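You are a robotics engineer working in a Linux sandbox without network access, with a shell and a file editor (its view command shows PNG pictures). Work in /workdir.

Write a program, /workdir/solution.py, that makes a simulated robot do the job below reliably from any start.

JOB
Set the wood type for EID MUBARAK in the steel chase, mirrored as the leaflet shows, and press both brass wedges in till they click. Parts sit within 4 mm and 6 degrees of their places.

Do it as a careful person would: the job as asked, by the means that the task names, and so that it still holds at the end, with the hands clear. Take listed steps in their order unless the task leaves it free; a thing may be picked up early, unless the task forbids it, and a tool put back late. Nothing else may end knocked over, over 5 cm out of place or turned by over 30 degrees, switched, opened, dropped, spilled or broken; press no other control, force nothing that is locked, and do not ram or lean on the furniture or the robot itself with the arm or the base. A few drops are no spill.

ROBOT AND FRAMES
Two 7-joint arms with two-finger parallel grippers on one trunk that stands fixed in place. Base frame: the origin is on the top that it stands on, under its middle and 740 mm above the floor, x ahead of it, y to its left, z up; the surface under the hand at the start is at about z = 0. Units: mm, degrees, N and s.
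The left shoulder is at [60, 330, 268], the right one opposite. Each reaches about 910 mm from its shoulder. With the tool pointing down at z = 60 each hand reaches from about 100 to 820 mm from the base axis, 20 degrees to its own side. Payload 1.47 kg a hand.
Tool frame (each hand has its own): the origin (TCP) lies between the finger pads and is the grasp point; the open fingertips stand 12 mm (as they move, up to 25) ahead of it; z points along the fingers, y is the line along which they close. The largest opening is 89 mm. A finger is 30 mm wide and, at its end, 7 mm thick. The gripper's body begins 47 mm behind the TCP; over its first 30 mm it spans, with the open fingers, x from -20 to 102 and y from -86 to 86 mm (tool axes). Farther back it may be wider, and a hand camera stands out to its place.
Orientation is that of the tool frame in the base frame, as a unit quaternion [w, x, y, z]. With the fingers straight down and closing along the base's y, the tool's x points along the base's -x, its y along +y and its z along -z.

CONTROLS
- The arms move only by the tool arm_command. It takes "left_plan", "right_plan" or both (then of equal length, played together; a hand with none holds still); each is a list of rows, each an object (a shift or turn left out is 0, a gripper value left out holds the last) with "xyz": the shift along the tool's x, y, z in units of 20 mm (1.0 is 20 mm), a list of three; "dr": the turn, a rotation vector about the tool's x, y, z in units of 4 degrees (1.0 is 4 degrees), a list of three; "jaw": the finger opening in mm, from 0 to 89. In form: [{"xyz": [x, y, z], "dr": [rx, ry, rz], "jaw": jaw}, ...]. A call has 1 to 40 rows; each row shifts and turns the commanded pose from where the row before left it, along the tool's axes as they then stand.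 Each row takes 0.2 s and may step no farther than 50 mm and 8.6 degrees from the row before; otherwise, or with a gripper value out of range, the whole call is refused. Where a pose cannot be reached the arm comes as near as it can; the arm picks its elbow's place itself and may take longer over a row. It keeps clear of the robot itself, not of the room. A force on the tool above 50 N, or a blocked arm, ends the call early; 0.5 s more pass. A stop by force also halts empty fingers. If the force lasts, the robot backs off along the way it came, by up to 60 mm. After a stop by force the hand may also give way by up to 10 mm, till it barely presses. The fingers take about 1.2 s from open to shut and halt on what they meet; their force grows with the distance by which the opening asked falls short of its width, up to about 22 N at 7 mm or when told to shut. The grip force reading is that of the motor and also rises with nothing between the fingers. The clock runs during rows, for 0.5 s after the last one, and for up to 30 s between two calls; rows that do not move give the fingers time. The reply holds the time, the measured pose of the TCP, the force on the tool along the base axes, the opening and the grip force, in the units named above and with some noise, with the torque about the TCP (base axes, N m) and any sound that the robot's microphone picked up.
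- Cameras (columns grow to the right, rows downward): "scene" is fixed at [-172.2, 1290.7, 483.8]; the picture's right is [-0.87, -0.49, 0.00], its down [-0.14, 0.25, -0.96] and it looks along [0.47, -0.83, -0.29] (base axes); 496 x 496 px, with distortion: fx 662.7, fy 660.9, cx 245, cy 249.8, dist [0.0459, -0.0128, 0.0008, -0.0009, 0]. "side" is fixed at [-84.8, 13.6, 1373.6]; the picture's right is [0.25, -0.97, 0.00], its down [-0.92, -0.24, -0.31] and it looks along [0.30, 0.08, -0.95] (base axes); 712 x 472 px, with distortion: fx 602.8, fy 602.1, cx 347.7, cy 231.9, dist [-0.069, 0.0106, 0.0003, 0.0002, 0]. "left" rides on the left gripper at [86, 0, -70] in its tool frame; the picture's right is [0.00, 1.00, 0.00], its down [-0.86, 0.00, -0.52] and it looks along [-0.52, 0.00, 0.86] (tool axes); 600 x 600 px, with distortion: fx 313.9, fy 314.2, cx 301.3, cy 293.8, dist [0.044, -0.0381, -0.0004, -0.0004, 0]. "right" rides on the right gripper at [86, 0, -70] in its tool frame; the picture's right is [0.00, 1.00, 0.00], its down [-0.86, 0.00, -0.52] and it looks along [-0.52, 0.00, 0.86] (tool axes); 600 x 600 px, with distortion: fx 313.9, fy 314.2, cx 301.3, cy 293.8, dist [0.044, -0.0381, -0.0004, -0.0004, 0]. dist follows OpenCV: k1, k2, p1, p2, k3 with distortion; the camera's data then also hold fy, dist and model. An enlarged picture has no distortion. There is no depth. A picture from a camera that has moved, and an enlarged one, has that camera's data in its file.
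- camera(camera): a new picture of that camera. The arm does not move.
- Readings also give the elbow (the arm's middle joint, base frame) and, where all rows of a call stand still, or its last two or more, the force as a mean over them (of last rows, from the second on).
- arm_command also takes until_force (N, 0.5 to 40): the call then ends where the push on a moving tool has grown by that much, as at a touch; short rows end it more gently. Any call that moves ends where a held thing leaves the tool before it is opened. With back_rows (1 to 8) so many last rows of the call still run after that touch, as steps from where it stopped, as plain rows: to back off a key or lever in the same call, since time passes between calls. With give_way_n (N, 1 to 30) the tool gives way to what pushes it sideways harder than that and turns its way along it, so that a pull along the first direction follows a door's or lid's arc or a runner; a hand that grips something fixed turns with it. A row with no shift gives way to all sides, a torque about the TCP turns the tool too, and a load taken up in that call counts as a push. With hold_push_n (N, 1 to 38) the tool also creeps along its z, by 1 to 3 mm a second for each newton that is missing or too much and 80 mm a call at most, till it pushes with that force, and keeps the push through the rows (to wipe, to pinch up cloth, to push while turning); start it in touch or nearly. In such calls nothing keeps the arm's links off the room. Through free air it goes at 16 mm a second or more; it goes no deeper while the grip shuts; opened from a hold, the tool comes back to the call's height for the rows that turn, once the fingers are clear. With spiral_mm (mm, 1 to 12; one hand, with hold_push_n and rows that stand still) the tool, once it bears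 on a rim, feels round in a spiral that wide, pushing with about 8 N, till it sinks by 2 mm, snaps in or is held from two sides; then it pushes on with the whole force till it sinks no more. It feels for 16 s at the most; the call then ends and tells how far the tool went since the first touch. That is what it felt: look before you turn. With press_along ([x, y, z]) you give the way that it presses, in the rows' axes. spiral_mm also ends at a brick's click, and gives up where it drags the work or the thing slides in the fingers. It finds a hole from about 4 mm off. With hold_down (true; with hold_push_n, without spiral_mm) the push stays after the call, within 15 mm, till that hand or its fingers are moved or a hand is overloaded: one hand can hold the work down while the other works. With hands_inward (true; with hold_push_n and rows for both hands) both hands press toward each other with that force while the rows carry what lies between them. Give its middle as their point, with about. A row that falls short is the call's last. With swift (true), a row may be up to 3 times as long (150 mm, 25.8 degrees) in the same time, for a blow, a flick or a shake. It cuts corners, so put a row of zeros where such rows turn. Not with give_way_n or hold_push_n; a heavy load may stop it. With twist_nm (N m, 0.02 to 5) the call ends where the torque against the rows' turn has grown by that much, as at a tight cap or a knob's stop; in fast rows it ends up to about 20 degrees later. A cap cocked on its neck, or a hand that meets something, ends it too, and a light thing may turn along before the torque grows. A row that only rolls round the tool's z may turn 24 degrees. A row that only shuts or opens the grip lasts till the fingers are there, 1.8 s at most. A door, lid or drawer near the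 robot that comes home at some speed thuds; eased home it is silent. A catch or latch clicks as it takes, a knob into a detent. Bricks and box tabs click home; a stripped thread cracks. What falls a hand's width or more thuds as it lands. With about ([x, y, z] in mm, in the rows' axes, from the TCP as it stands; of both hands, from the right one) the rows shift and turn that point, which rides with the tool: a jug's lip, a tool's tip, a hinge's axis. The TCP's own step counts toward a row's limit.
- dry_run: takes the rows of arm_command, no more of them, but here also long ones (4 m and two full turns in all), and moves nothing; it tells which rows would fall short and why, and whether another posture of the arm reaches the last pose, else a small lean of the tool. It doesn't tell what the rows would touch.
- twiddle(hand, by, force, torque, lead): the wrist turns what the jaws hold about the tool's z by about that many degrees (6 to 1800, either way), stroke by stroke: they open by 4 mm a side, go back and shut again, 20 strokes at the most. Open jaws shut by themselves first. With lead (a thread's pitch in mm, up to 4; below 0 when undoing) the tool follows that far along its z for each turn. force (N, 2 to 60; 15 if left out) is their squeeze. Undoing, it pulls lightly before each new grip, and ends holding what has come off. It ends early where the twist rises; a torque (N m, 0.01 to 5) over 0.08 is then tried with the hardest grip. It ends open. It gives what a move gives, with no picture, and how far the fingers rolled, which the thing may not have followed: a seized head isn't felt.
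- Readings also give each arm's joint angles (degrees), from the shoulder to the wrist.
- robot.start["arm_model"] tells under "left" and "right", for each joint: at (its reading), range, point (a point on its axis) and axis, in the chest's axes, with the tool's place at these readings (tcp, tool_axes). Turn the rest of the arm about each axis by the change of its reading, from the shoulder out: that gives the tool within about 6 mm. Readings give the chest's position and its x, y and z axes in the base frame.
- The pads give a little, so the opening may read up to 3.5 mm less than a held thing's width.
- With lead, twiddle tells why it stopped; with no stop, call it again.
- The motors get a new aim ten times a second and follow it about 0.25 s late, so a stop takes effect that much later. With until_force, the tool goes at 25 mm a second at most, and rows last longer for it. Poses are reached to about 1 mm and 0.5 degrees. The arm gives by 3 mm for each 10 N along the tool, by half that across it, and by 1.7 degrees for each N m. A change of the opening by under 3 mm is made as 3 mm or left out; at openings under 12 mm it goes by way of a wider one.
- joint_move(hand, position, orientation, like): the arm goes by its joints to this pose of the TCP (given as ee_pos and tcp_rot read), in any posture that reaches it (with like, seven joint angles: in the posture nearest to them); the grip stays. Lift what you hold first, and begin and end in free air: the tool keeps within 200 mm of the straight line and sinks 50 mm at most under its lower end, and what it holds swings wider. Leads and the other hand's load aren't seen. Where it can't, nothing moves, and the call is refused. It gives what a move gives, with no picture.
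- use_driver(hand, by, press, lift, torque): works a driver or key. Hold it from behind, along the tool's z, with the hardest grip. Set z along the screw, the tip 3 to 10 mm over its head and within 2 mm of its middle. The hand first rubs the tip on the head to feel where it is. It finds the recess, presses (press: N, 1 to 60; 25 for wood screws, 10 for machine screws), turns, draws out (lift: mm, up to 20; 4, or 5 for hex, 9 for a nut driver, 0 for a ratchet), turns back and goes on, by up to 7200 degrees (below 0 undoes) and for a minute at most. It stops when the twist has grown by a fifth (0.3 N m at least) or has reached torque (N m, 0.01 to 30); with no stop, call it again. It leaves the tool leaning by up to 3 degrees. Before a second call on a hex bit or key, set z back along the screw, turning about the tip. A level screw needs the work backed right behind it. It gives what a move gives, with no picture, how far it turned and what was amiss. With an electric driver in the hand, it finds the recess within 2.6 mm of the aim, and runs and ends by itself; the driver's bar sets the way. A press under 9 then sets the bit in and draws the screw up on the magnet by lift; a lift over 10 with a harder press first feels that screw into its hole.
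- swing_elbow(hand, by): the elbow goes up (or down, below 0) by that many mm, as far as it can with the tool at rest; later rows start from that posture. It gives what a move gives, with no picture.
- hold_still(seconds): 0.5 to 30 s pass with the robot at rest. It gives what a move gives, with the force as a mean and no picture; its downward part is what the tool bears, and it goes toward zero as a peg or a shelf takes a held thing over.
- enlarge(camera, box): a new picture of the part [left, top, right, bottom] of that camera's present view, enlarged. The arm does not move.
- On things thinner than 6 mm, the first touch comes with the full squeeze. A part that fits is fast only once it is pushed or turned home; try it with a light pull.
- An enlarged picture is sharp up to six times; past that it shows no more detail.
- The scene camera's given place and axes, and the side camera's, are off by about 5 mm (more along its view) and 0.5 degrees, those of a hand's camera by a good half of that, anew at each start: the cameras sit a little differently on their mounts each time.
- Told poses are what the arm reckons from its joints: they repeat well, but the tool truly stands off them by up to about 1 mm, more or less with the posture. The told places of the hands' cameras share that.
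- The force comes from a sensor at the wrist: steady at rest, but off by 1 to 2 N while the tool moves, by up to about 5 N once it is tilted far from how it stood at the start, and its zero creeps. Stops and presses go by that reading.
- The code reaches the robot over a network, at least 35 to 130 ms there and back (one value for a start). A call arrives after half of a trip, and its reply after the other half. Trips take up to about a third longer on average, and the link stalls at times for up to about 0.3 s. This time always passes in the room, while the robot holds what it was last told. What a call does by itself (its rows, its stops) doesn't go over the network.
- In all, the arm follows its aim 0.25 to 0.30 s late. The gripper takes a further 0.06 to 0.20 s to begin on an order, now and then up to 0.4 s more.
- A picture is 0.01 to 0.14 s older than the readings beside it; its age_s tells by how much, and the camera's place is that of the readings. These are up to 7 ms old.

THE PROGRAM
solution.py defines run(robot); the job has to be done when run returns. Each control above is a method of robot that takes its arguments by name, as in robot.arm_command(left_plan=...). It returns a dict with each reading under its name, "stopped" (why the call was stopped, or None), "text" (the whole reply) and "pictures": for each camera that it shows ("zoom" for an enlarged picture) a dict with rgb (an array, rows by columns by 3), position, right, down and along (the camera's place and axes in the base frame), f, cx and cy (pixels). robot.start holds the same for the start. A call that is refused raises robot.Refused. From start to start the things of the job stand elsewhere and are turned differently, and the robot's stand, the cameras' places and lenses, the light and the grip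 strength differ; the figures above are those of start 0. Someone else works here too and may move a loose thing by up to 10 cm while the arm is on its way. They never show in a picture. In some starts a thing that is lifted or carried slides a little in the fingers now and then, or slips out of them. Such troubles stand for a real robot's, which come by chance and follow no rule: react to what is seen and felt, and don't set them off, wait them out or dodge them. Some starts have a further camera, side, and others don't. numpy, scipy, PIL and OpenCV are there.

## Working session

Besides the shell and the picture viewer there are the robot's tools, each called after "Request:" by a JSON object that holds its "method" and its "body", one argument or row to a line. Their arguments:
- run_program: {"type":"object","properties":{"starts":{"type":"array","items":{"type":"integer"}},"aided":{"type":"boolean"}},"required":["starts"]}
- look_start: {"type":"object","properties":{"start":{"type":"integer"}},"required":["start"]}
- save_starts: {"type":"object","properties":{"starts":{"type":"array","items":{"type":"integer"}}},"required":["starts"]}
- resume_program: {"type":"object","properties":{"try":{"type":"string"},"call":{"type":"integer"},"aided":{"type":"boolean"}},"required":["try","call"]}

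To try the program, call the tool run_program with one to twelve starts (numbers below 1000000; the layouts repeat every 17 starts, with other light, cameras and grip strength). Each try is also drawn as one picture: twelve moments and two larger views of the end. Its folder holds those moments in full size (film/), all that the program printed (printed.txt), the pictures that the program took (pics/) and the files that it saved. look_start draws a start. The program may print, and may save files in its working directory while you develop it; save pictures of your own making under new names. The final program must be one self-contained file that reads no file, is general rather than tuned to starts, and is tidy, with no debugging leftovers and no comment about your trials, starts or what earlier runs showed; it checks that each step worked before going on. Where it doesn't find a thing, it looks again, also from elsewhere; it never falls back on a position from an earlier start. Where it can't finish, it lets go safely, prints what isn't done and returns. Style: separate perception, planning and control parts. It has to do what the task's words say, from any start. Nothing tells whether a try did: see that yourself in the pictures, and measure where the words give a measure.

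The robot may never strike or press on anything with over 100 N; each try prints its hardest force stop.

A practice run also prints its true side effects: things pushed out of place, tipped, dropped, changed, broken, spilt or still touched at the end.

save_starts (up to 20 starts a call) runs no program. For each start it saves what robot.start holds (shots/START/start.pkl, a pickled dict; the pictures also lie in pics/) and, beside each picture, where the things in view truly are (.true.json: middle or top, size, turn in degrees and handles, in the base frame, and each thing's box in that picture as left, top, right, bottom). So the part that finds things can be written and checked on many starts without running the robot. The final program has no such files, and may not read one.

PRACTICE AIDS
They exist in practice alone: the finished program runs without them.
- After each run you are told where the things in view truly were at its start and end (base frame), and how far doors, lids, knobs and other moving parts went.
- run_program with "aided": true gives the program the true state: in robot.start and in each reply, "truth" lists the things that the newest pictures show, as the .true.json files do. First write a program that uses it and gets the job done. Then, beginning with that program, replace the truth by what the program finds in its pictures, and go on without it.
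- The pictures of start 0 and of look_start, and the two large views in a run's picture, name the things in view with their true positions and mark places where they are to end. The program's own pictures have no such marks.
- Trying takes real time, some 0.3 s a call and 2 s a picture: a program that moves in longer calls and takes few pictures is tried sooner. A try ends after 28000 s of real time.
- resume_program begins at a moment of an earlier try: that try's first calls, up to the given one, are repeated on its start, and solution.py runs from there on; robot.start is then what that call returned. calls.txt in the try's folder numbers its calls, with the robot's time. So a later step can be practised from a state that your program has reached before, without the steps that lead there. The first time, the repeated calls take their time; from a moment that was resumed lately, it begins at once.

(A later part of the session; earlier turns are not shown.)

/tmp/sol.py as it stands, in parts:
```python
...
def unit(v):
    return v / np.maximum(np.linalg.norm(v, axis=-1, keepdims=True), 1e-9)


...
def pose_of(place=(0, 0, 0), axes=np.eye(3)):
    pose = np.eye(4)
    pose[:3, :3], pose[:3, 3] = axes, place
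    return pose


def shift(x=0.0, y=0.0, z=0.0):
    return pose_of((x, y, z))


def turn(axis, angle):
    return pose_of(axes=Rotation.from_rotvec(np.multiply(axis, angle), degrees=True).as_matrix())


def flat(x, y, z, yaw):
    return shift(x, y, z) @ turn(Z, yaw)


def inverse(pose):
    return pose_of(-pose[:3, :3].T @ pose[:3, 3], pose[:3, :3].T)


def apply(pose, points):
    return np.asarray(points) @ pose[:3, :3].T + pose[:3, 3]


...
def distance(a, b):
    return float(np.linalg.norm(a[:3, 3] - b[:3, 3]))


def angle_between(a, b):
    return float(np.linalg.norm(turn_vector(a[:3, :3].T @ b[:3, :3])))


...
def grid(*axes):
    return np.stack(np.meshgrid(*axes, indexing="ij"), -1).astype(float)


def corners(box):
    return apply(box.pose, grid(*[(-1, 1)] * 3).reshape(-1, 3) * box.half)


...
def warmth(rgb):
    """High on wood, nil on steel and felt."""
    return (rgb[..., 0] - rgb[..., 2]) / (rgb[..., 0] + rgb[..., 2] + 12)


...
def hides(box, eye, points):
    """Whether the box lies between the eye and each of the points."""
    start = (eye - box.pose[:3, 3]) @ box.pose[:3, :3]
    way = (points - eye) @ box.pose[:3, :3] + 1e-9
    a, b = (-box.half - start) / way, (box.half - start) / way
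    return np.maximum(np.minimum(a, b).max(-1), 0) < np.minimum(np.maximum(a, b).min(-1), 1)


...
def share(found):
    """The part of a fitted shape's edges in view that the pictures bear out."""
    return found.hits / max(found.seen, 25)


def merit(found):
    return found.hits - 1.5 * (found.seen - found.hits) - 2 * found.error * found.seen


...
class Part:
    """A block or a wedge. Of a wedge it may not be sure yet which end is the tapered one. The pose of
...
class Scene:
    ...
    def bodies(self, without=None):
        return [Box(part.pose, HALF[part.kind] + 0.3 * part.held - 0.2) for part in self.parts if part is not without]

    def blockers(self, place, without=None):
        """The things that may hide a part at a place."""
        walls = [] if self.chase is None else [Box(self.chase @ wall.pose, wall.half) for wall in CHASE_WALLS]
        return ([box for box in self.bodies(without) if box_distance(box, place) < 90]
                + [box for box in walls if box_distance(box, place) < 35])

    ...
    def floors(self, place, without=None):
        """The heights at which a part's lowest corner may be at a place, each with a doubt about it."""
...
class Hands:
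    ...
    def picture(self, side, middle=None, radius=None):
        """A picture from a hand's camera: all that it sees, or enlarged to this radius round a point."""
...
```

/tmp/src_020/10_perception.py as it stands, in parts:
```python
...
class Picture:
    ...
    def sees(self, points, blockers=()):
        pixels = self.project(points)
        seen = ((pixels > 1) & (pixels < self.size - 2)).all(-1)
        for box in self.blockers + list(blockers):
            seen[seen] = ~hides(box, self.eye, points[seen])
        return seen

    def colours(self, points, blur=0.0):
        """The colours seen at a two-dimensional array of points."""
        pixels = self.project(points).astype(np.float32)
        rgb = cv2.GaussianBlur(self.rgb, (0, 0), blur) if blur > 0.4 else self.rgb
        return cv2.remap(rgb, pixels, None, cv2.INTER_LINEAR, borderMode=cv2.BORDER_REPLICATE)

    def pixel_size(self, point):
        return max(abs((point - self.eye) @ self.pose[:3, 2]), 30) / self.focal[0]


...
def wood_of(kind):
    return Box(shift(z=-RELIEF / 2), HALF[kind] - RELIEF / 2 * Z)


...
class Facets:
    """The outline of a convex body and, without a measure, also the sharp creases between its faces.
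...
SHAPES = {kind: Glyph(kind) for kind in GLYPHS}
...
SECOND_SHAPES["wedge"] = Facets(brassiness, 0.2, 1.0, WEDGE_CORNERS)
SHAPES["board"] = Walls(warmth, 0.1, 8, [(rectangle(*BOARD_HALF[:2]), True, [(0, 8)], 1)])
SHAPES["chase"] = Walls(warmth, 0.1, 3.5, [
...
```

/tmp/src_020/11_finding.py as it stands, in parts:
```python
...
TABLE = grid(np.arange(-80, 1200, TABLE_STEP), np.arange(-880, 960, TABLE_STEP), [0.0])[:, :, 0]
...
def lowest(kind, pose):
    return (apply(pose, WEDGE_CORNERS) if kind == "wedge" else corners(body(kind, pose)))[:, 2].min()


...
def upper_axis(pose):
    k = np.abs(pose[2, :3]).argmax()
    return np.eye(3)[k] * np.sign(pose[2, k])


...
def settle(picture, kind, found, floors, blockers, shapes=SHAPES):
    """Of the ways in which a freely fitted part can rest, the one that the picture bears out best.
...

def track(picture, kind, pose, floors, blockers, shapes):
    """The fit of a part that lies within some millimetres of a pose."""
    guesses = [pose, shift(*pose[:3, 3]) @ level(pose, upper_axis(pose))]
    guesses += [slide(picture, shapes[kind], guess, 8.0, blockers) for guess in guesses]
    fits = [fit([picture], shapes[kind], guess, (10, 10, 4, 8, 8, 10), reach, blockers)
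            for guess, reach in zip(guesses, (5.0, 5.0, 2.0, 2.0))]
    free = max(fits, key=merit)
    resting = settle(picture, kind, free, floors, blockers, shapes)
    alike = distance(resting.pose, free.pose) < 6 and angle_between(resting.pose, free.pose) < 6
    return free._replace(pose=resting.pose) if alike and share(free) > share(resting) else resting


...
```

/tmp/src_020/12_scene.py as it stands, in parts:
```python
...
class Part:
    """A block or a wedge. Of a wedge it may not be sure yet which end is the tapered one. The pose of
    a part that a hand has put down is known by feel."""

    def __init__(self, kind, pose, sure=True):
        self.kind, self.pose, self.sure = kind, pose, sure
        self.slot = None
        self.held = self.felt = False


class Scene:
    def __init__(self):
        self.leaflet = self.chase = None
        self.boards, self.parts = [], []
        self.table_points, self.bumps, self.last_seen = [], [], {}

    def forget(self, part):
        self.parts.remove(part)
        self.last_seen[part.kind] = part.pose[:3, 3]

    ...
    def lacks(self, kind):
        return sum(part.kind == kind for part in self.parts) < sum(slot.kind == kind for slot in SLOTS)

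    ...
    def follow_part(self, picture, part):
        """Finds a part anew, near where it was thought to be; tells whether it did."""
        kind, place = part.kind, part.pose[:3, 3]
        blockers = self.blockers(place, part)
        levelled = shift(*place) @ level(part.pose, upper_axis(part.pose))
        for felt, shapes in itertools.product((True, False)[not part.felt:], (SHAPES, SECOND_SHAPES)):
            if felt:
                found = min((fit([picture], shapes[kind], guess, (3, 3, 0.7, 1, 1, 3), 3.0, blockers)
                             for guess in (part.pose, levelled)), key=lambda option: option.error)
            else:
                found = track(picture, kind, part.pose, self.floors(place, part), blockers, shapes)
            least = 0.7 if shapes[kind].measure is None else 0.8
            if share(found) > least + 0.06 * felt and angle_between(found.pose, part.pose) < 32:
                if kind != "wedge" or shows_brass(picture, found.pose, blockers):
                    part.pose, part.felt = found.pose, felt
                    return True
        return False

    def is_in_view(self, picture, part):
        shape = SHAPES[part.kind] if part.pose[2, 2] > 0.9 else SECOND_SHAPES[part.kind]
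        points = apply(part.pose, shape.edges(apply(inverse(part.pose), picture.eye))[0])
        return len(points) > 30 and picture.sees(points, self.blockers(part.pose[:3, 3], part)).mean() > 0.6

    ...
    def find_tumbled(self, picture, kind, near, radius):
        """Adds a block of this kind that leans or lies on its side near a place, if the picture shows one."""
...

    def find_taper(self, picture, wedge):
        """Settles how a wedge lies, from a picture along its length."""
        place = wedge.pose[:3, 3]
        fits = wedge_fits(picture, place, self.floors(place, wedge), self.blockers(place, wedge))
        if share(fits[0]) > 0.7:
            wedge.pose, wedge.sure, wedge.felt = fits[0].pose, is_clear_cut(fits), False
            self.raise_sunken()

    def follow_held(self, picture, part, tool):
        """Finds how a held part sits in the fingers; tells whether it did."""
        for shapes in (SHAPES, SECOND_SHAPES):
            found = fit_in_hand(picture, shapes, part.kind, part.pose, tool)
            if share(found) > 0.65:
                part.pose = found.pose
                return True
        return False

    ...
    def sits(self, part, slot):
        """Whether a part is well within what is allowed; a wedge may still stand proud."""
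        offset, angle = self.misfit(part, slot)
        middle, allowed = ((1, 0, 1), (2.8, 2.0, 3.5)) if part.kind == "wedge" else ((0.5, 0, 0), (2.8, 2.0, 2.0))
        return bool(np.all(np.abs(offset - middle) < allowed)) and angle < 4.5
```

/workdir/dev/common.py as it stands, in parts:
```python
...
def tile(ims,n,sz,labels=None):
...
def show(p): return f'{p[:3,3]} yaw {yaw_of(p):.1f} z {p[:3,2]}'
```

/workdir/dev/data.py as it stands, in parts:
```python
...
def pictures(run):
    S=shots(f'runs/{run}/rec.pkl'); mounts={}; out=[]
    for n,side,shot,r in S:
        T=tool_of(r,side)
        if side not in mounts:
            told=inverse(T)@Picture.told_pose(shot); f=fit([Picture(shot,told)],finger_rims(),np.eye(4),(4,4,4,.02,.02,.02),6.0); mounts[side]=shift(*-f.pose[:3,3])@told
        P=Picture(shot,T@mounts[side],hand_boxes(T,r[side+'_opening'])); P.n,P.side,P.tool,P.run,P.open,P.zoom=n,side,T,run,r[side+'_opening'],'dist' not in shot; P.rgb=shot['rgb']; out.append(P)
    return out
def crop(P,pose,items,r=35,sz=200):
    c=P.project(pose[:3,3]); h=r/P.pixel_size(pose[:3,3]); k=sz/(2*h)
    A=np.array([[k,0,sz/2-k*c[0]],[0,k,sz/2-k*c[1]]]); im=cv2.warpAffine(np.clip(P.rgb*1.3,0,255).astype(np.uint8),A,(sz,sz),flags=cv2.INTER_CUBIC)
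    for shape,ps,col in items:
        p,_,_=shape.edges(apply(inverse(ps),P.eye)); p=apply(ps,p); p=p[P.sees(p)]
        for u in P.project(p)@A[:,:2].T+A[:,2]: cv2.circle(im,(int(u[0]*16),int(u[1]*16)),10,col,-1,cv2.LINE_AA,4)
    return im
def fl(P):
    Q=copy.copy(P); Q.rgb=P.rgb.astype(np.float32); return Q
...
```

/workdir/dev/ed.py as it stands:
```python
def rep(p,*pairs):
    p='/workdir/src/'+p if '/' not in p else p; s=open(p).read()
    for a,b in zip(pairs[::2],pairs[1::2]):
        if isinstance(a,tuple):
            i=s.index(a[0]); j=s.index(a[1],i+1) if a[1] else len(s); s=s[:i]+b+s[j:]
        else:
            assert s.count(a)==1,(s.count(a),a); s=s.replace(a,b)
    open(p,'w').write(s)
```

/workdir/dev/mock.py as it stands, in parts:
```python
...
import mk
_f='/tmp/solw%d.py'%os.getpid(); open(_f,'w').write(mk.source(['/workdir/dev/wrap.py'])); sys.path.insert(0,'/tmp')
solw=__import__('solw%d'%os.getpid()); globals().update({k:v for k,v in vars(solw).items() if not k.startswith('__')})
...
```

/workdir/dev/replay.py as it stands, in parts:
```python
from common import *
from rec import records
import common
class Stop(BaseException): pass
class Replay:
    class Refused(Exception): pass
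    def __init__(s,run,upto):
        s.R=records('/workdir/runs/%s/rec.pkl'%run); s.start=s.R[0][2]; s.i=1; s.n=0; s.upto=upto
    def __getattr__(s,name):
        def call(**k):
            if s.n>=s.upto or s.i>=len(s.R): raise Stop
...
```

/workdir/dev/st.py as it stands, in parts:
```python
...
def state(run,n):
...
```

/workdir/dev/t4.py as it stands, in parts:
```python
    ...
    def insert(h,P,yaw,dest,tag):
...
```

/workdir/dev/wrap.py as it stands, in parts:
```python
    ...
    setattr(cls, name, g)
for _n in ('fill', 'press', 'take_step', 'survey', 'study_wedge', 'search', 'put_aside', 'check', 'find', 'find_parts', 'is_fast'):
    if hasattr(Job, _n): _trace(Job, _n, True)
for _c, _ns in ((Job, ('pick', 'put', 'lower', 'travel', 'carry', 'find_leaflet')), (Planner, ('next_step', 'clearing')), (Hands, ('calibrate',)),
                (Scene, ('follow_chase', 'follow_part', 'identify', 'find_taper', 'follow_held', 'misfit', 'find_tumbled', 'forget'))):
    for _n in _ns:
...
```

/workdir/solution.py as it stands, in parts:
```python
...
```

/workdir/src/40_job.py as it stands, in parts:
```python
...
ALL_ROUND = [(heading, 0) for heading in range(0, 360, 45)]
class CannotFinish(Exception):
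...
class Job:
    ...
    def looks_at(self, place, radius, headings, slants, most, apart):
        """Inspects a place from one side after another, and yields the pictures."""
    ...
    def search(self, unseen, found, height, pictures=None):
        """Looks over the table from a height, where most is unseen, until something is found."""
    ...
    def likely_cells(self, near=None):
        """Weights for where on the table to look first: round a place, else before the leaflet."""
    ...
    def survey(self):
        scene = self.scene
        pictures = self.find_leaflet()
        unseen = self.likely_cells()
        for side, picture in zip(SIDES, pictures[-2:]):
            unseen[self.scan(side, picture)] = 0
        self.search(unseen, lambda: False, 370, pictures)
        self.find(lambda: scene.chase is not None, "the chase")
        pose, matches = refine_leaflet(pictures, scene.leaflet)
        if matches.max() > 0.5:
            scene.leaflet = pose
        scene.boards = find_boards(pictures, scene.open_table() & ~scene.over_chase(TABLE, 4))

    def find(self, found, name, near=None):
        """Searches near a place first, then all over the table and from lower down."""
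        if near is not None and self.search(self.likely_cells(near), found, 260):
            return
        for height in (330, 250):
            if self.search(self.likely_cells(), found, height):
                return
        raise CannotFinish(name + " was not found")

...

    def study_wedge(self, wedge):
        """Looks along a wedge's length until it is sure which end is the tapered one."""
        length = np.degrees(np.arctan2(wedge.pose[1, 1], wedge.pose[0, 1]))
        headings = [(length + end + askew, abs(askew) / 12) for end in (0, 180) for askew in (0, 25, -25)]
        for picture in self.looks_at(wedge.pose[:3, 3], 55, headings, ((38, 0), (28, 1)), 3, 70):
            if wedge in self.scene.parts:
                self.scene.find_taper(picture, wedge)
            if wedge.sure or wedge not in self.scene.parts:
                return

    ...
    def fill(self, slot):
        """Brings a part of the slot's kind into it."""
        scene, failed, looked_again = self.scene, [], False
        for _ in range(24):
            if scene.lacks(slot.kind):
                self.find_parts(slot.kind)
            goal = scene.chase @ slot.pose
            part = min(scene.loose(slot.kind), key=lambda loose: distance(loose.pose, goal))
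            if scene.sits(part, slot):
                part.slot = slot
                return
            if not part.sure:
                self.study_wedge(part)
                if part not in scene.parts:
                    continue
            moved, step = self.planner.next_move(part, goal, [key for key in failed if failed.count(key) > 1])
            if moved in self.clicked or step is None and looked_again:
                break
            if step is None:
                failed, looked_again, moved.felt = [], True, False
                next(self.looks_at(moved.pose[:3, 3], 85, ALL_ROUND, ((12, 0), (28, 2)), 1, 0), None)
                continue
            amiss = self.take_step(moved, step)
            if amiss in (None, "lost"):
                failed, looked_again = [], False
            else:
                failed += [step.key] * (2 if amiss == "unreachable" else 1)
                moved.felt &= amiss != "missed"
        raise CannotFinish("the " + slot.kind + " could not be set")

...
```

View /tmp/a.png

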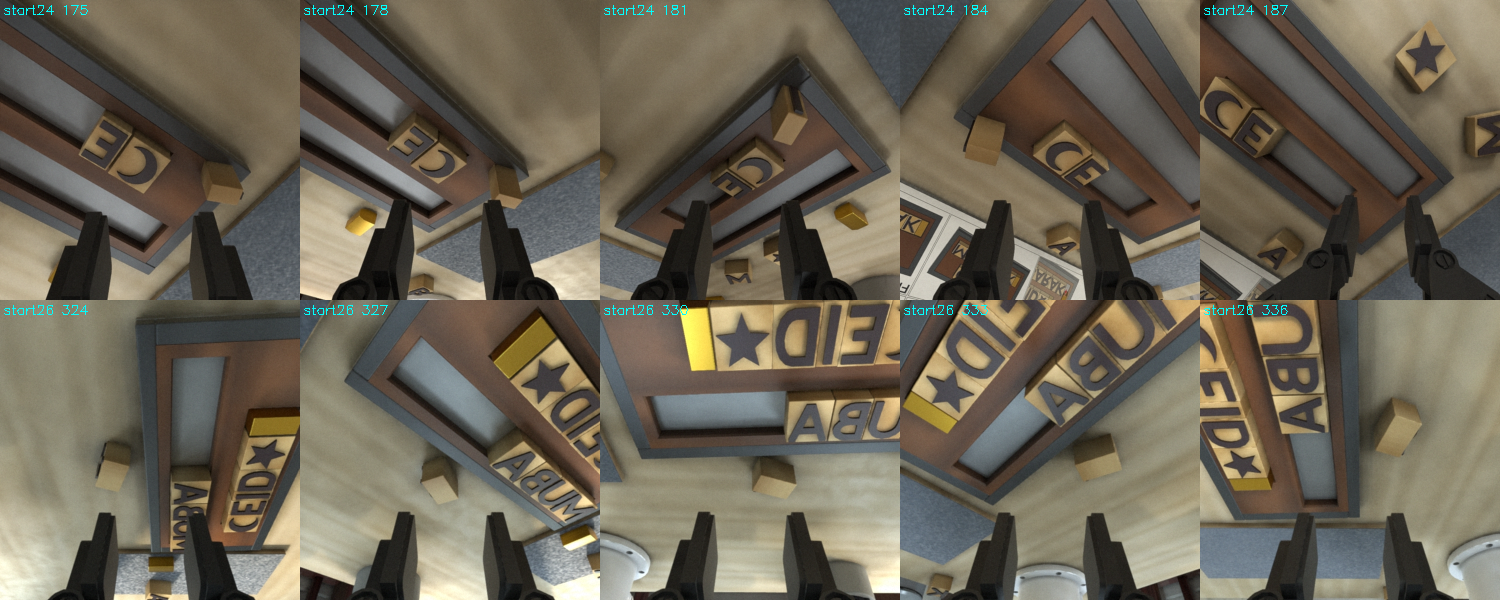

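```bash
cd /workdir && python3 - <<'E'
import sys; sys.path.insert(0,'dev')
from ed import rep
rep('10_perception.py','''SHAPES["board"] =''','''PLAIN_SHAPES = {kind: Facets(None, 0.06, 1.5, corners(wood_of(kind))) for kind in GLYPHS}
SHAPES["board"] =''')
rep('11_finding.py','''def track(picture, kind,''','''def plain_guesses(picture, kind, near, most):
    """Poses round a place in which the picture shows a bare face of a block on top; the best first."""
    step, guesses = 1.25, []
    cells = grid(*[np.arange(-130, 131, step)] * 2, [0])[:, :, 0]
    for rest, yaw in itertools.product((turn(Y, 90), turn(X, 90), turn(X, 180)), range(0, 180, 10)):
        half = np.abs(rest[:3, :3]) @ wood_of(kind).half
        plane = apply(flat(*near[:2], 6 + 2 * half[2], yaw), cells)
        shade = np.log(picture.colours(plane, 0.5 / picture.pixel_size(near)) + 10)
        reach = np.round(half[:2] / step).astype(int)
        sides, inside = [], 0
        for k in (0, 1):
            change = np.tanh(np.linalg.norm(np.roll(shade, 1, k) - np.roll(shade, -1, k), axis=-1) / 0.2)
            side = cv2.blur(change, np.roll((2 * reach[1 - k] - 1, 1), k).tolist())
            sides += [np.roll(side, way * reach[k], k) for way in (-1, 1)]
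            inside += cv2.blur(change, (2 * reach[::-1] - 5).tolist())
        scores = (np.mean(sides, 0) + np.min(sides, 0) - inside) * picture.sees(plane)
        peaks = (scores == cv2.dilate(scores, np.ones((13, 13)))) & (scores > 0.4)
        guesses += [(score, flat(*place - half * Z, yaw) @ rest) for score, place in zip(scores[peaks], plane[peaks])]
    return sorted(guesses, key=lambda guess: -guess[0])[:most]


def track(picture, kind,''')
E
cat > /tmp/b1.py <<'E'
import sys; sys.path.insert(0,'/workdir/dev')
from st import *
import os
if not os.path.exists('/tmp/plain.pkl'):
    out=[]
    for run,kind,near,ns in (('020_start24','I',(383.5,-67.6,60),(175,178,181,184,187)),('020_start26','R',(261,127.3,60),(321,324,327,330,333,336,339))):
        job=state(run,ns[0]); S=job.scene
        out.append((run,kind,np.array(near),[p for p in pictures(run) if p.n in ns],S.leaflet,S.chase,S.boards,[(p.kind,p.pose,p.sure) for p in S.parts]))
    pickle.dump(out,open('/tmp/plain.pkl','wb'))
for run,kind,near,Ps,leaf,chase,boards,parts in pk('/tmp/plain.pkl'):
    for P in Ps:
        P=fl(P); t=time.time(); G=plain_guesses(P,kind,near,60); print(run,P.n,'%.2fs'%(time.time()-t),len(G))
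        for s,g in G[:4]: print('    %.2f'%s,show(g),upper_axis(g))
E
python3 /tmp/b1.py
```

```text
020_start24 175 1.46s 60
    1.29 [378.5 -55.1  23. ] yaw 90.0 z [ 1. -0.  0.] [0. 1. 0.]
    1.18 [378.13 -54.4   23.  ] yaw 60.0 z [ 0.87 -0.5   0.  ] [0. 1. 0.]
    1.16 [380.5 -54.9  23. ] yaw 120.0 z [0.87 0.5  0.  ] [0. 1. 0.]
    1.16 [378.07 -55.22  23.  ] yaw 80.0 z [ 0.98 -0.17  0.  ] [0. 1. 0.]
020_start24 178 1.64s 60
    1.23 [289.6  -55.24  23.  ] yaw 150.0 z [0.5  0.87 0.  ] [0. 1. 0.]
    1.22 [381.96 -49.99  23.  ] yaw 50.0 z [ 0.77 -0.64  0.  ] [0. 1. 0.]
    1.21 [380.63 -50.07  23.  ] yaw 60.0 z [ 0.87 -0.5   0.  ] [0. 1. 0.]
    1.20 [289.74 -54.76  23.  ] yaw 160.0 z [0.34 0.94 0.  ] [0. 1. 0.]
020_start24 181 1.76s 60
    1.58 [ 392.38 -112.99   23.  ] yaw 30.0 z [ 0.5  -0.87  0.  ] [0. 1. 0.]
    1.30 [ 393.02 -112.02   23.  ] yaw 20.0 z [ 0.34 -0.94  0.  ] [0. 1. 0.]
    1.26 [ 392.76 -112.93   23.  ] yaw 10.0 z [ 0.17 -0.98  0.  ] [0. 1. 0.]
    1.18 [ 391.98 -112.7    23.  ] yaw 40.0 z [ 0.64 -0.77  0.  ] [0. 1. 0.]
020_start24 184 1.69s 60
    1.22 [508.5 -65.1  23. ] yaw 0.0 z [ 0. -1.  0.] [0. 1. 0.]
    1.20 [366.   -66.35  23.  ] yaw 90.0 z [ 1. -0.  0.] [0. 1. 0.]
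    1.17 [365.83 -67.02  23.  ] yaw 80.0 z [ 0.98 -0.17  0.  ] [0. 1. 0.]
    1.17 [365.61 -66.95  23.  ] yaw 100.0 z [0.98 0.17 0.  ] [0. 1. 0.]
020_start24 187 1.23s 60
    1.06 [366.  -50.1  23. ] yaw 90.0 z [ 1. -0.  0.] [0. 1. 0.]
    1.06 [240.65  22.72  23.  ] yaw 10.0 z [ 0.17 -0.98  0.  ] [0. 1. 0.]
    1.05 [367.72 -50.07  23.  ] yaw 100.0 z [0.98 0.17 0.  ] [0. 1. 0.]
    1.05 [364.97 -49.69  23.  ] yaw 60.0 z [ 0.87 -0.5   0.  ] [0. 1. 0.]
020_start26 321 1.48s 60
    1.32 [229.28 109.58  18.5 ] yaw 160.0 z [-0.94  0.34  0.  ] [-1. -0. -0.]
    1.22 [347.25 158.55  18.5 ] yaw 90.0 z [0. 1. 0.] [-1. -0. -0.]
    1.17 [346.59 160.16  18.5 ] yaw 100.0 z [-0.17  0.98  0.  ] [-1. -0. -0.]
    1.13 [228.42 107.23  16.5 ] yaw 160.0 z [ 0.  0. -1.] [-0. -0. -1.]
020_start26 324 1.63s 60
    0.99 [359.75   9.8   16.5 ] yaw 90.0 z [ 0. -0. -1.] [-0. -0. -1.]
    0.97 [272.45 -17.87  23.  ] yaw 150.0 z [0.5  0.87 0.  ] [0. 1. 0.]
    0.97 [341.49  19.52  18.5 ] yaw 70.0 z [0.34 0.94 0.  ] [-1. -0. -0.]
    0.97 [228.96 112.36  18.5 ] yaw 160.0 z [-0.94  0.34  0.  ] [-1. -0. -0.]
020_start26 327 1.68s 60
    1.43 [349.75 161.05  18.5 ] yaw 90.0 z [0. 1. 0.] [-1. -0. -0.]
    1.31 [351.52 161.03  18.5 ] yaw 100.0 z [-0.17  0.98  0.  ] [-1. -0. -0.]
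    1.07 [350.71 160.98  18.5 ] yaw 80.0 z [0.17 0.98 0.  ] [-1. -0. -0.]
    1.06 [232.05 109.9   18.5 ] yaw 160.0 z [-0.94  0.34  0.  ] [-1. -0. -0.]
020_start26 330 1.66s 60
    1.04 [232.37 107.12  18.5 ] yaw 160.0 z [-0.94  0.34  0.  ] [-1. -0. -0.]
    0.80 [232.38 107.74  18.5 ] yaw 150.0 z [-0.87  0.5   0.  ] [-1. -0. -0.]
    0.77 [349.75 151.05  16.5 ] yaw 90.0 z [ 0. -0. -1.] [-0. -0. -1.]
    0.77 [348.26 136.34  23.  ] yaw 100.0 z [0.98 0.17 0.  ] [0. 1. 0.]
020_start26 333 1.65s 60
    1.08 [229.92 104.03  18.5 ] yaw 160.0 z [-0.94  0.34  0.  ] [-1. -0. -0.]
    0.89 [237.29  96.24  23.  ] yaw 60.0 z [ 0.87 -0.5   0.  ] [0. 1. 0.]
    0.87 [237.6   95.91  23.  ] yaw 70.0 z [ 0.94 -0.34  0.  ] [0. 1. 0.]
    0.85 [230.16 103.55  18.5 ] yaw 170.0 z [-0.98  0.17  0.  ] [-1. -0. -0.]
020_start26 336 1.68s 60
    1.27 [227.46 100.93  18.5 ] yaw 160.0 z [-0.94  0.34  0.  ] [-1. -0. -0.]
    1.12 [228.74 104.46  16.5 ] yaw 160.0 z [ 0.  0. -1.] [-0. -0. -1.]
    1.09 [227.26 101.52  18.5 ] yaw 170.0 z [-0.98  0.17  0.  ] [-1. -0. -0.]
    0.99 [226.47 102.49  18.5 ] yaw 150.0 z [-0.87  0.5   0.  ] [-1. -0. -0.]
020_start26 339 1.71s 60
    1.65 [223.3  107.77  18.5 ] yaw 160.0 z [-0.94  0.34  0.  ] [-1. -0. -0.]
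    1.50 [226.07 108.09  16.5 ] yaw 160.0 z [ 0.  0. -1.] [-0. -0. -1.]
    1.26 [226.18 106.99  16.5 ] yaw 150.0 z [ 0.  0. -1.] [-0. -0. -1.]
    1.23 [223.42 108.54  18.5 ] yaw 170.0 z [-0.98  0.17  0.  ] [-1. -0. -0.]
```

```bash
cd /workdir && python3 - <<'E'
import sys; sys.path.insert(0,'dev')
from ed import rep
rep('11_finding.py',('def plain_guesses(','def track(picture'),'''def bare_guesses(picture, kind, near):
    """Poses round a place in which the picture shows a bare wooden face of a block on top; the best first."""
    step, guesses = 1.25, []
    cells = grid(*[np.arange(-130, 131, step)] * 2, [0])[:, :, 0]
    for rest, yaw in itertools.product((turn(Y, 90), turn(X, 90), turn(X, 180)), range(0, 180, 10)):
        half = np.abs(rest[:3, :3]) @ wood_of(kind).half
        plane = apply(flat(*near[:2], 6 + 2 * half[2], yaw), cells)
        rgb = picture.colours(plane, 0.5 / picture.pixel_size(near))
        shade, reach = np.log(rgb + 10), np.round(half[:2] / step).astype(int)
        sides, inside = [], 0
        for k in (0, 1):
            change = np.tanh(np.linalg.norm(np.roll(shade, 1, k) - np.roll(shade, -1, k), axis=-1) / 0.2)
            side = cv2.blur(change, np.roll((2 * reach[1 - k] - 1, 1), k).tolist())
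            sides += [np.roll(side, way * reach[k], k) for way in (-1, 1)]
            inside += cv2.blur(change, (2 * reach[::-1] - 5).tolist())
        scores = np.mean(sides, 0) + np.min(sides, 0) - inside
        peaks = (scores == cv2.dilate(scores, np.ones((13, 13)))) & (scores > 0.4) & (warmth(rgb) > 0.06)
        peaks[peaks] = picture.sees(plane[peaks])
        guesses += [(score, flat(*place - half * Z, yaw) @ rest) for score, place in zip(scores[peaks], plane[peaks])]
    return [pose for _, pose in sorted(guesses, key=lambda guess: -guess[0])]


''')
E
sed -i 's/PLAIN_SHAPES/BARE_SHAPES/' src/*.py
cat > /tmp/b2.py <<'E'
import sys; sys.path.insert(0,'/workdir/dev')
from st import *
def bare_fits(S,picture,kind,near):
    known=S.bodies(); chosen=[]
    for g in bare_guesses(picture,kind,near):
        top=apply(g,upper_axis(g)*HALF[kind]); beyond=top+60*unit(top-picture.eye)
        if any(hides(b,picture.eye,top[None]+8*unit(top-picture.eye))[0] for b in known): continue
        if all(distance(g,o)>8 or angle_between(g,o)>25 for o in chosen): chosen.append(g)
        if len(chosen)==10: break
    fits=[]
    for g in chosen:
        place=g[:3,3]; bl=S.blockers(place)
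        f=fit([picture],BARE_SHAPES[kind],g,(30,30,6,6,6,30),3.0,bl)
        fits.append(settle(picture,kind,f,S.floors(place),bl,BARE_SHAPES))
    return sorted(fits,key=merit,reverse=True)
if __name__=='__main__':
  ims=[]
  for run,kind,near,Ps,leaf,chase,boards,parts in pk('/tmp/plain.pkl'):
    S=Scene(); S.leaflet,S.chase,S.boards=leaf,chase,boards; S.parts=[Part(*p) for p in parts]
    for P in Ps:
        P=fl(P); t=time.time(); G=bare_fits(S,P,kind,near); print(run,P.n,'%.2fs'%(time.time()-t),len(G))
        for f in G[:3]: print('    %.2f %d %.2f %.0f'%(share(f),f.seen,f.error,merit(f)),show(f.pose),upper_axis(f.pose))
        ims.append(crop(P,G[0].pose,[(BARE_SHAPES[kind],G[0].pose,(0,255,0))],35,250))
  wr('/tmp/a.png',tile(ims,6,250))
E
python3 /tmp/b2.py
```

```text
020_start24 175 0.72s 10
    0.96 98 0.11 67 [ 398.39 -118.14   31.97] yaw 23.8 z [ 0.4  -0.91  0.  ] [0. 1. 0.]
    0.61 48 0.30 -28 [378.92 -53.68  21.99] yaw 90.0 z [1. 0. 0.] [0. 1. 0.]
    0.56 67 0.34 -52 [385.   -53.19  31.96] yaw 117.6 z [0.89 0.46 0.  ] [0. 1. 0.]
020_start24 178 0.73s 10
    0.97 92 0.09 67 [ 398.25 -118.77   31.79] yaw 23.8 z [ 0.4  -0.91 -0.  ] [0. 1. 0.]
    0.97 92 0.10 67 [ 398.25 -118.77   31.79] yaw 23.8 z [ 0.4  -0.91 -0.  ] [0. 1. 0.]
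    0.59 23 0.38 -15 [272.94 -78.92  11.5 ] yaw 117.0 z [ 0. -0. -1.] [-0. -0. -1.]
020_start24 181 0.71s 10
    0.92 93 0.13 51 [ 398.49 -117.08   31.94] yaw 24.0 z [ 0.41 -0.91 -0.  ] [0. 1. 0.]
    0.63 94 0.30 -50 [ 397.75 -117.87   32.02] yaw 13.7 z [ 0.24 -0.97 -0.  ] [0. 1. 0.]
    0.53 56 0.36 -50 [379.92 -64.93  21.99] yaw 30.7 z [ 0.51 -0.86  0.  ] [0. 1. 0.]
020_start24 184 0.77s 10
    0.52 53 0.35 -48 [368.88 -64.61  22.  ] yaw 120.9 z [0.86 0.51 0.  ] [0. 1. 0.]
    0.49 53 0.35 -51 [367.99 -64.92  21.99] yaw 90.1 z [ 1.  0. -0.] [0. 1. 0.]
    0.42 59 0.41 -74 [366.72 -66.32  22.01] yaw 62.3 z [ 0.89 -0.47  0.  ] [0. 1. 0.]
020_start24 187 0.75s 10
    0.60 56 0.33 -37 [366.85 -51.63  21.98] yaw 57.0 z [ 0.84 -0.54 -0.  ] [0. 1. 0.]
    0.51 48 0.36 -45 [368.4  -65.29  22.  ] yaw 90.4 z [1.   0.01 0.  ] [0. 1. 0.]
    0.54 52 0.36 -45 [371.11 -62.93  22.  ] yaw 120.3 z [0.86 0.5  0.  ] [0. 1. 0.]
020_start26 321 0.81s 10
    0.82 100 0.20 16 [226.07 106.04  12.46] yaw -11.4 z [-0.94  0.34 -0.  ] [-1. -0. -0.]
    0.82 57 0.17 12 [302.21  38.95  22.02] yaw -177.5 z [-0.04  1.   -0.  ] [0. 1. 0.]
    0.64 64 0.27 -27 [301.88  46.01  21.97] yaw 2.1 z [ 0.04 -1.   -0.  ] [0. 1. 0.]
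020_start26 324 0.74s 10
    0.74 128 0.26 -21 [226.79 106.23  12.41] yaw 18.6 z [-0.94  0.35 -0.  ] [-1. -0. -0.]
    0.63 123 0.32 -70 [225.58 104.74  11.59] yaw 159.6 z [-0. -0. -1.] [-0. -0. -1.]
    0.60 89 0.45 -78 [275.12 -19.88  21.99] yaw 55.9 z [ 0.83 -0.56  0.  ] [0. 1. 0.]
020_start26 327 0.78s 10
    0.87 129 0.17 45 [225.88 105.62  12.47] yaw 18.7 z [-0.94  0.35 -0.  ] [-1. -0. -0.]
    0.64 80 0.29 -39 [306.54  39.19  21.96] yaw 2.7 z [ 0.05 -1.   -0.  ] [0. 1. 0.]
    0.59 81 0.32 -55 [306.12  48.85  21.99] yaw 2.1 z [ 0.04 -1.   -0.  ] [0. 1. 0.]
020_start26 330 0.73s 10
    0.90 135 0.17 55 [224.59 106.3   12.49] yaw 104.4 z [-0.94  0.35  0.  ] [-1. -0. -0.]
    0.51 47 0.35 -44 [310.93  38.75  21.99] yaw 146.3 z [0.56 0.83 0.  ] [0. 1. 0.]
    0.46 42 0.39 -48 [359.59  58.59  31.99] yaw 130.8 z [0.76 0.65 0.  ] [0. 1. 0.]
020_start26 333 0.69s 10
    0.90 111 0.16 49 [224.73 106.78  12.58] yaw 149.5 z [-0.93  0.36  0.  ] [-1. -0. -0.]
    0.87 113 0.21 27 [227.64 105.68  14.31] yaw 156.0 z [ 0.15 -0.01 -0.99] [-0. -0. -1.]
    0.76 49 0.21 -1 [305.71  27.19  21.94] yaw 1.8 z [ 0.03 -1.    0.  ] [0. 1. 0.]
020_start26 336 0.73s 10
    0.86 126 0.18 38 [225.33 107.48  12.45] yaw -178.4 z [-0.94  0.34  0.  ] [-1. -0. -0.]
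    0.81 59 0.18 10 [297.98  26.97  32.02] yaw 92.5 z [ 1.    0.04 -0.  ] [0. 1. 0.]
    0.62 70 0.29 -37 [294.86  29.84  32.03] yaw -177.7 z [-0.04  1.   -0.  ] [0. 1. 0.]
020_start26 339 0.70s 10
    0.80 112 0.19 14 [226.8  107.67  11.73] yaw 159.3 z [-0. -0. -1.] [-0. -0. -1.]
    0.79 108 0.20 8 [226.29 107.63  12.52] yaw 20.4 z [-0.94  0.35 -0.  ] [-1. -0. -0.]
    0.77 112 0.22 -1 [228.13 106.95  12.53] yaw 16.9 z [ 0.94 -0.34  0.  ] [-1. -0. -0.]
```

View /tmp/a.png

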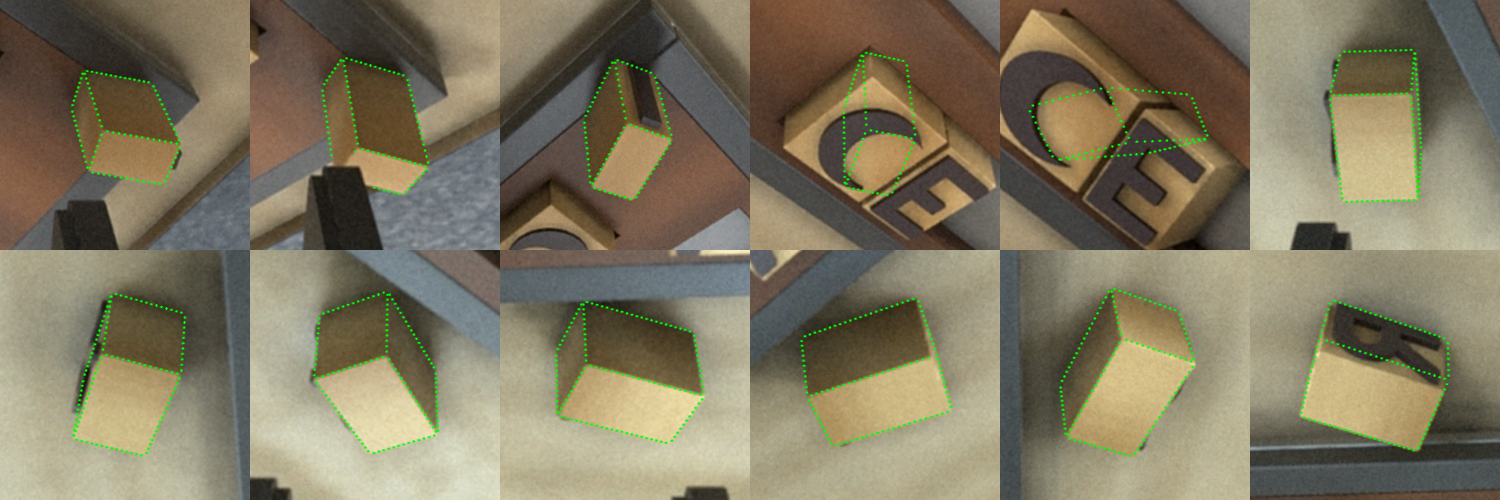

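```bash
cd /workdir && python3 - <<'E'
import sys; sys.path.insert(0,'dev')
from ed import rep
rep('11_finding.py','''def track(picture, kind,''','''def like_poses(kind, pose):
    """The poses in which a block's wood fills about the same room as in this one."""
    wood = wood_of(kind)
    turns = [axes for axes in Rotation.create_group("O").as_matrix()
             if np.abs(np.abs(axes) @ wood.half - wood.half).max() < 2.6]
    poses = [pose @ wood.pose @ pose_of(axes=axes) @ inverse(wood.pose) for axes in turns]
    return [shift(z=lowest(kind, pose) - lowest(kind, other)) @ other for other in poses]


def track(picture, kind,''')
rep('12_scene.py',
'''    """A block or a wedge. Of a wedge it may not be sure yet which end is the tapered one. The pose of
    a part that a hand has put down is known by feel."""
''','''    """A block or a wedge. It may not be sure yet where a block's glyph or a wedge's tapered end is.
    The pose of a part that a hand has put down is known by feel."""
''',
'''        self.held = self.felt = False

''','''        self.held = self.felt = False

    @property
    def is_bare(self):
        return not self.sure and self.kind != "wedge"

    @property
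    def shapes(self):
        """The sets of shapes by which it is followed, the more exact one first."""
        return (BARE_SHAPES,) if self.is_bare else (SHAPES, SECOND_SHAPES)

''',
'''(True, False)[not part.felt:], (SHAPES, SECOND_SHAPES)):''','''(True, False)[not part.felt:], part.shapes):''',
'''        shape = SHAPES[part.kind] if part.pose[2, 2] > 0.9 else SECOND_SHAPES[part.kind]
''','''        shape = part.shapes[0 if part.pose[2, 2] > 0.9 else -1][part.kind]
''',
'''        for shapes in (SHAPES, SECOND_SHAPES):
            found = fit_in_hand''','''        for shapes in part.shapes:
            found = fit_in_hand''',
'''< allowed)) and angle < 4.5''','''< allowed)) and angle < 4.5 and not part.is_bare''',
'''    def find_taper(self, picture, wedge):''','''    def find_bare(self, pictures, kind, near):
        """Adds a block of this kind that hides its glyph, if the last picture and another show it near a place."""
        picture, known, guesses = pictures[-1], self.bodies(), []
        for guess in bare_guesses(picture, kind, near):
            is_new = all(distance(guess, other) > 8 or angle_between(guess, other) > 25 for other in guesses)
            if len(guesses) < 10 and is_new and not any(hides(box, picture.eye, guess[:3, 3]) for box in known):
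                guesses.append(guess)
        options = []
        for guess in guesses:
            floors, blockers = self.floors(guess[:3, 3]), self.blockers(guess[:3, 3])
            found = fit([picture], BARE_SHAPES[kind], guess, FREE, 3.0, blockers)
            found = settle(picture, kind, found, floors, blockers, BARE_SHAPES)
            if share(found) > 0.75 and all(distance(box.pose, found.pose) > 11 for box in known):
                for other in pictures[:-1]:
                    again = fit([other], BARE_SHAPES[kind], found.pose, (4, 4, 1, 1, 1, 2), 4.0, blockers)
                    if share(again) > 0.72 and min(found.hits, again.hits) > 60:
                        options.append((merit(found) + merit(again), found.pose))
        if options:
            self.parts.append(Part(kind, max(options, key=lambda option: option[0])[1], sure=False))

    def find_glyph(self, pictures, block):
        """Settles how a bare block lies, as far as the pictures tell."""
        kind, blockers, options = block.kind, self.blockers(block.pose[:3, 3], block), []
        for pose in like_poses(kind, block.pose):
            glyphs, woods = ([fit([picture], shapes[kind], pose, (4, 4, 1, 1, 1, 4), 3.0, blockers)
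                              for picture in pictures] for shapes in (SHAPES, BARE_SHAPES))
            options.append((sum(map(merit, glyphs)) + 0.5 * sum(map(merit, woods)), pose, glyphs[-1]))
        _, block.pose, glyph = max(options, key=lambda option: option[0])
        block.sure = share(glyph) > 0.75 and glyph.seen > 0.45 * len(SHAPES[kind].signs)
        block.felt = False

    def find_taper(self, picture, wedge):''')
rep('40_job.py',
'''        self.find(lambda: scene.chase is not None, "the chase")
''','''        if not self.find(lambda: scene.chase is not None):
            raise CannotFinish("the chase was not found")
''',
('    def find(self, found, name, near=None):','    def study_wedge'),'''    def find(self, found, near=None):
        """Searches near a place first, then all over the table and from lower down."""
        if found() or near is not None and self.search(self.likely_cells(near), found, 260):
            return True
        return any(self.search(self.likely_cells(), found, height) for height in (330, 250))

    def look_round(self, kind, near, most):
        """Looks at a place from several sides for what is lacking of a kind, however it may lie."""
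        scene, pictures = self.scene, []
        for picture in self.looks_at(near * (1, 1, 0) + 15 * Z, 125, ALL_ROUND, ((40, 0), (25, 3)), most, 110):
            pictures.append(picture)
            if scene.lacks(kind) and kind != "wedge":
                scene.find_tumbled(picture, kind, near, 108)
                if scene.lacks(kind) and len(pictures) > 1:
                    scene.find_bare(pictures, kind, near)
            if not scene.lacks(kind):
                return True
        return False

    def find_parts(self, kind):
        """Finds what is lacking of a kind: where it was last seen, then from above, then place by place."""
        scene, near = self.scene, self.scene.last_seen.get(kind)
        if near is not None and self.look_round(kind, near, 6) or self.find(lambda: not scene.lacks(kind), near):
            return
        places = TABLE[::20, ::20][self.likely_cells()[::20, ::20] > 0]
        far = np.linalg.norm(places - (scene.chase[:3, 3] if near is None else near), axis=1)
        if not any(self.look_round(kind, place, 3) for place in places[np.argsort(far)]):
            raise CannotFinish("the " + kind + " was not found")

    def study_block(self, block):
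        """Looks at a bare block's sides until its glyph is seen."""
        edge = block.pose[:2, np.abs(block.pose[2, :3]).argmin()]
        headings = [(np.degrees(np.arctan2(edge[1], edge[0])) + side + askew, abs(askew) / 12)
                    for side in (0, 90, 180, 270) for askew in (0, 20, -20)]
        pictures = []
        for picture in self.looks_at(block.pose[:3, 3], 55, headings, ((42, 0), (30, 2)), 4, 120):
            pictures.append(picture)
            if block in self.scene.parts:
                self.scene.find_glyph(pictures, block)
            if block.sure or block not in self.scene.parts:
                return

''',
'''            if scene.sits(part, slot):
                part.slot = slot
                return
            if not part.sure:
                self.study_wedge(part)
                if part not in scene.parts:
                    continue
''','''            if not part.sure and not scene.sits(part, slot):
                (self.study_block if part.is_bare else self.study_wedge)(part)
                if part not in scene.parts:
                    continue
            if scene.sits(part, slot):
                part.slot = slot
                return
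''')
rep('/workdir/dev/wrap.py',"'study_wedge',","'study_wedge', 'study_block', 'look_round',","'find_tumbled',","'find_tumbled', 'find_bare', 'find_glyph',","('pick', 'put', 'lower',","('pick', 'put', 'lower', 'work_in',")
E
cat > /tmp/b3.py <<'E'
import sys; sys.path.insert(0,'/workdir/dev')
from st import *
for run,kind,near,Ps,leaf,chase,boards,parts in pk('/tmp/plain.pkl'):
    Ps=[fl(P) for P in Ps]
    for i,j in itertools.permutations(range(len(Ps)),2):
        S=Scene(); S.leaflet,S.chase,S.boards=leaf,chase,boards; S.parts=[Part(*p) for p in parts]; n=len(S.parts)
        if abs(i-j)>2: continue
        S.find_bare([Ps[i],Ps[j]],kind,near)
        if len(S.parts)==n: print(Ps[i].n,Ps[j].n,'none'); continue
        b=S.parts[-1]; s='%d %d %s | '%(Ps[i].n,Ps[j].n,show(b.pose))
        for k in range(len(Ps)):
            if S.is_in_view(Ps[k],b): s+=str(int(S.follow_part(Ps[k],b)))
            else: s+='-'
            S.find_glyph(Ps[:k+1],b)
            if b.sure: break
        print(s,Ps[k].n,b.sure,b.pose[:3,3],b.pose[:3,2],b.pose[2,:3])
E
python3 /tmp/b3.py
```

```text
175 178 [ 398.25 -118.77   31.79] yaw 23.8 z [ 0.4  -0.91 -0.  ] | 111 181 True [ 398.5  -117.06   31.95] [ 0.41 -0.91 -0.  ] [-0. -1. -0.]
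175 181 [ 398.49 -117.08   31.94] yaw 24.0 z [ 0.41 -0.91 -0.  ] | 111 181 True [ 398.5  -117.06   31.95] [ 0.41 -0.91 -0.  ] [-0. -1. -0.]
178 175 [ 398.39 -118.14   31.97] yaw 23.8 z [ 0.4  -0.92  0.  ] | 111 181 True [ 398.5  -117.06   31.95] [ 0.41 -0.91 -0.  ] [-0. -1. -0.]
178 181 [ 398.49 -117.08   31.94] yaw 24.0 z [ 0.41 -0.91 -0.  ] | 111 181 True [ 398.5  -117.06   31.95] [ 0.41 -0.91 -0.  ] [-0. -1. -0.]
178 184 none
181 175 [ 398.39 -118.14   31.97] yaw 23.8 z [ 0.4  -0.92  0.  ] | 111 181 True [ 398.5  -117.06   31.95] [ 0.41 -0.91 -0.  ] [-0. -1. -0.]
181 178 [ 398.25 -118.77   31.79] yaw 23.8 z [ 0.4  -0.91 -0.  ] | 111 181 True [ 398.5  -117.06   31.95] [ 0.41 -0.91 -0.  ] [-0. -1. -0.]
181 184 none
181 187 none
184 178 [ 398.25 -118.77   31.79] yaw 23.8 z [ 0.4  -0.91 -0.  ] | 111 181 True [ 398.5  -117.06   31.95] [ 0.41 -0.91 -0.  ] [-0. -1. -0.]
184 181 [ 398.49 -117.08   31.94] yaw 24.0 z [ 0.41 -0.91 -0.  ] | 111 181 True [ 398.5  -117.06   31.95] [ 0.41 -0.91 -0.  ] [-0. -1. -0.]
184 187 none
187 181 none
187 184 none
321 324 none
321 327 [225.88 105.62  12.47] yaw 18.0 z [-0.94  0.35 -0.  ] | 1111111 339 True [226.29 107.63  12.52] [-0.94  0.35 -0.  ] [-1. -0. -0.]
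324 321 [226.07 106.05  12.46] yaw -11.3 z [-0.94  0.34 -0.  ] | 1111111 339 True [226.29 107.63  12.52] [-0.94  0.35 -0.  ] [-1. -0. -0.]
324 327 [225.88 105.62  12.47] yaw 18.0 z [-0.94  0.35 -0.  ] | 1111111 339 True [226.29 107.63  12.52] [-0.94  0.35 -0.  ] [-1. -0. -0.]
324 330 [224.59 106.3   12.49] yaw 104.1 z [-0.94  0.35  0.  ] | 1111111 339 True [226.29 107.63  12.52] [-0.94  0.35 -0.  ] [-1. -0. -0.]
327 321 [226.07 106.05  12.46] yaw -11.3 z [-0.94  0.34 -0.  ] | 1111111 339 True [226.29 107.63  12.52] [-0.94  0.35 -0.  ] [-1. -0. -0.]
327 324 none
327 330 [224.59 106.3   12.49] yaw 104.1 z [-0.94  0.35  0.  ] | 1111111 339 True [226.29 107.63  12.52] [-0.94  0.35 -0.  ] [-1. -0. -0.]
327 333 [224.74 106.78  12.58] yaw 148.9 z [-0.93  0.36  0.  ] | 1111111 339 True [226.29 107.63  12.52] [-0.94  0.35 -0.  ] [-1. -0. -0.]
330 324 none
330 327 [225.88 105.62  12.47] yaw 18.0 z [-0.94  0.35 -0.  ] | 1111111 339 True [226.29 107.63  12.52] [-0.94  0.35 -0.  ] [-1. -0. -0.]
330 333 [224.74 106.78  12.58] yaw 148.9 z [-0.93  0.36  0.  ] | 1111111 339 True [226.29 107.63  12.52] [-0.94  0.35 -0.  ] [-1. -0. -0.]
330 336 [225.33 107.49  12.45] yaw -178.1 z [-0.94  0.34  0.  ] | 1111111 339 True [226.29 107.63  12.52] [-0.94  0.35 -0.  ] [-1. -0. -0.]
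333 327 [225.88 105.62  12.47] yaw 18.0 z [-0.94  0.35 -0.  ] | 1111111 339 True [226.29 107.63  12.52] [-0.94  0.35 -0.  ] [-1. -0. -0.]
333 330 [224.59 106.3   12.49] yaw 104.1 z [-0.94  0.35  0.  ] | 1111111 339 True [226.29 107.63  12.52] [-0.94  0.35 -0.  ] [-1. -0. -0.]
333 336 [225.33 107.49  12.45] yaw -178.1 z [-0.94  0.34  0.  ] | 1111111 339 True [226.29 107.63  12.52] [-0.94  0.35 -0.  ] [-1. -0. -0.]
333 339 [226.29 107.63  12.52] yaw 20.5 z [-0.94  0.35 -0.  ] | 1111111 339 True [226.29 107.63  12.52] [-0.94  0.35 -0.  ] [-1. -0. -0.]
336 330 [224.59 106.3   12.49] yaw 104.1 z [-0.94  0.35  0.  ] | 1111111 339 True [226.29 107.63  12.52] [-0.94  0.35 -0.  ] [-1. -0. -0.]
336 333 [224.74 106.78  12.58] yaw 148.9 z [-0.93  0.36  0.  ] | 1111111 339 True [226.29 107.63  12.52] [-0.94  0.35 -0.  ] [-1. -0. -0.]
336 339 [226.29 107.63  12.52] yaw 20.5 z [-0.94  0.35 -0.  ] | 1111111 339 True [226.29 107.63  12.52] [-0.94  0.35 -0.  ] [-1. -0. -0.]
339 333 [224.74 106.78  12.58] yaw 148.9 z [-0.93  0.36  0.  ] | 1111111 339 True [226.29 107.63  12.52] [-0.94  0.35 -0.  ] [-1. -0. -0.]
339 336 [225.33 107.49  12.45] yaw -178.1 z [-0.94  0.34  0.  ] | 1111111 339 True [226.29 107.63  12.52] [-0.94  0.35 -0.  ] [-1. -0. -0.]
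```

```bash
cd /workdir && cat > /tmp/b4.py <<'E'
import sys; sys.path.insert(0,'/workdir/dev')
from st import *
run=sys.argv[1]
spec=importlib.util.spec_from_file_location('old','/workdir/runs/%s/solution.py'%run); old=importlib.util.module_from_spec(spec); spec.loader.exec_module(old)
R=Replay(run,10000); oj=old.Job(R); f=old.Job.inspect; last=[]; rng=np.random.default_rng(0); N=[0,0]; ims=[]
def g(self,side,place,radius=85.):
    P=f(self,side,place,radius); O=self.scene
    if O.chase is not None and last and O.boards:
        S=Scene(); S.leaflet,S.chase,S.boards=O.leaflet,O.chase,O.boards; S.parts=[Part(p.kind,p.pose) for p in O.parts]; n=len(S.parts)
        kind=list(GLYPHS)[rng.integers(11)] if N[0]%2 else 'I'
        prev=[q for q in last if np.linalg.norm(q.eye-P.eye)>60][-4:]
        S.find_bare(prev+[P],kind,place); N[0]+=1
        if len(S.parts)>n: N[1]+=1; print(R.n,kind,show(S.parts[-1].pose)); ims.append(crop(P,S.parts[-1].pose,[(BARE_SHAPES[kind],S.parts[-1].pose,(0,255,0))],40,200))
    last.append(P); return P
old.Job.inspect=g
try: oj.run()
except (Stop,old.CannotFinish): pass
print(N)
if ims: wr('/tmp/fp_%s.png'%run,tile(ims,6,200))
E
(OMP_NUM_THREADS=1 python3 /tmp/b4.py 020_start26 & OMP_NUM_THREADS=1 python3 /tmp/b4.py 020_start22; wait)
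```

```text
[60, 0]
333 U [226.56 105.85  13.51] yaw 97.7 z [-0.93  0.36  0.  ]
[57, 1]
```

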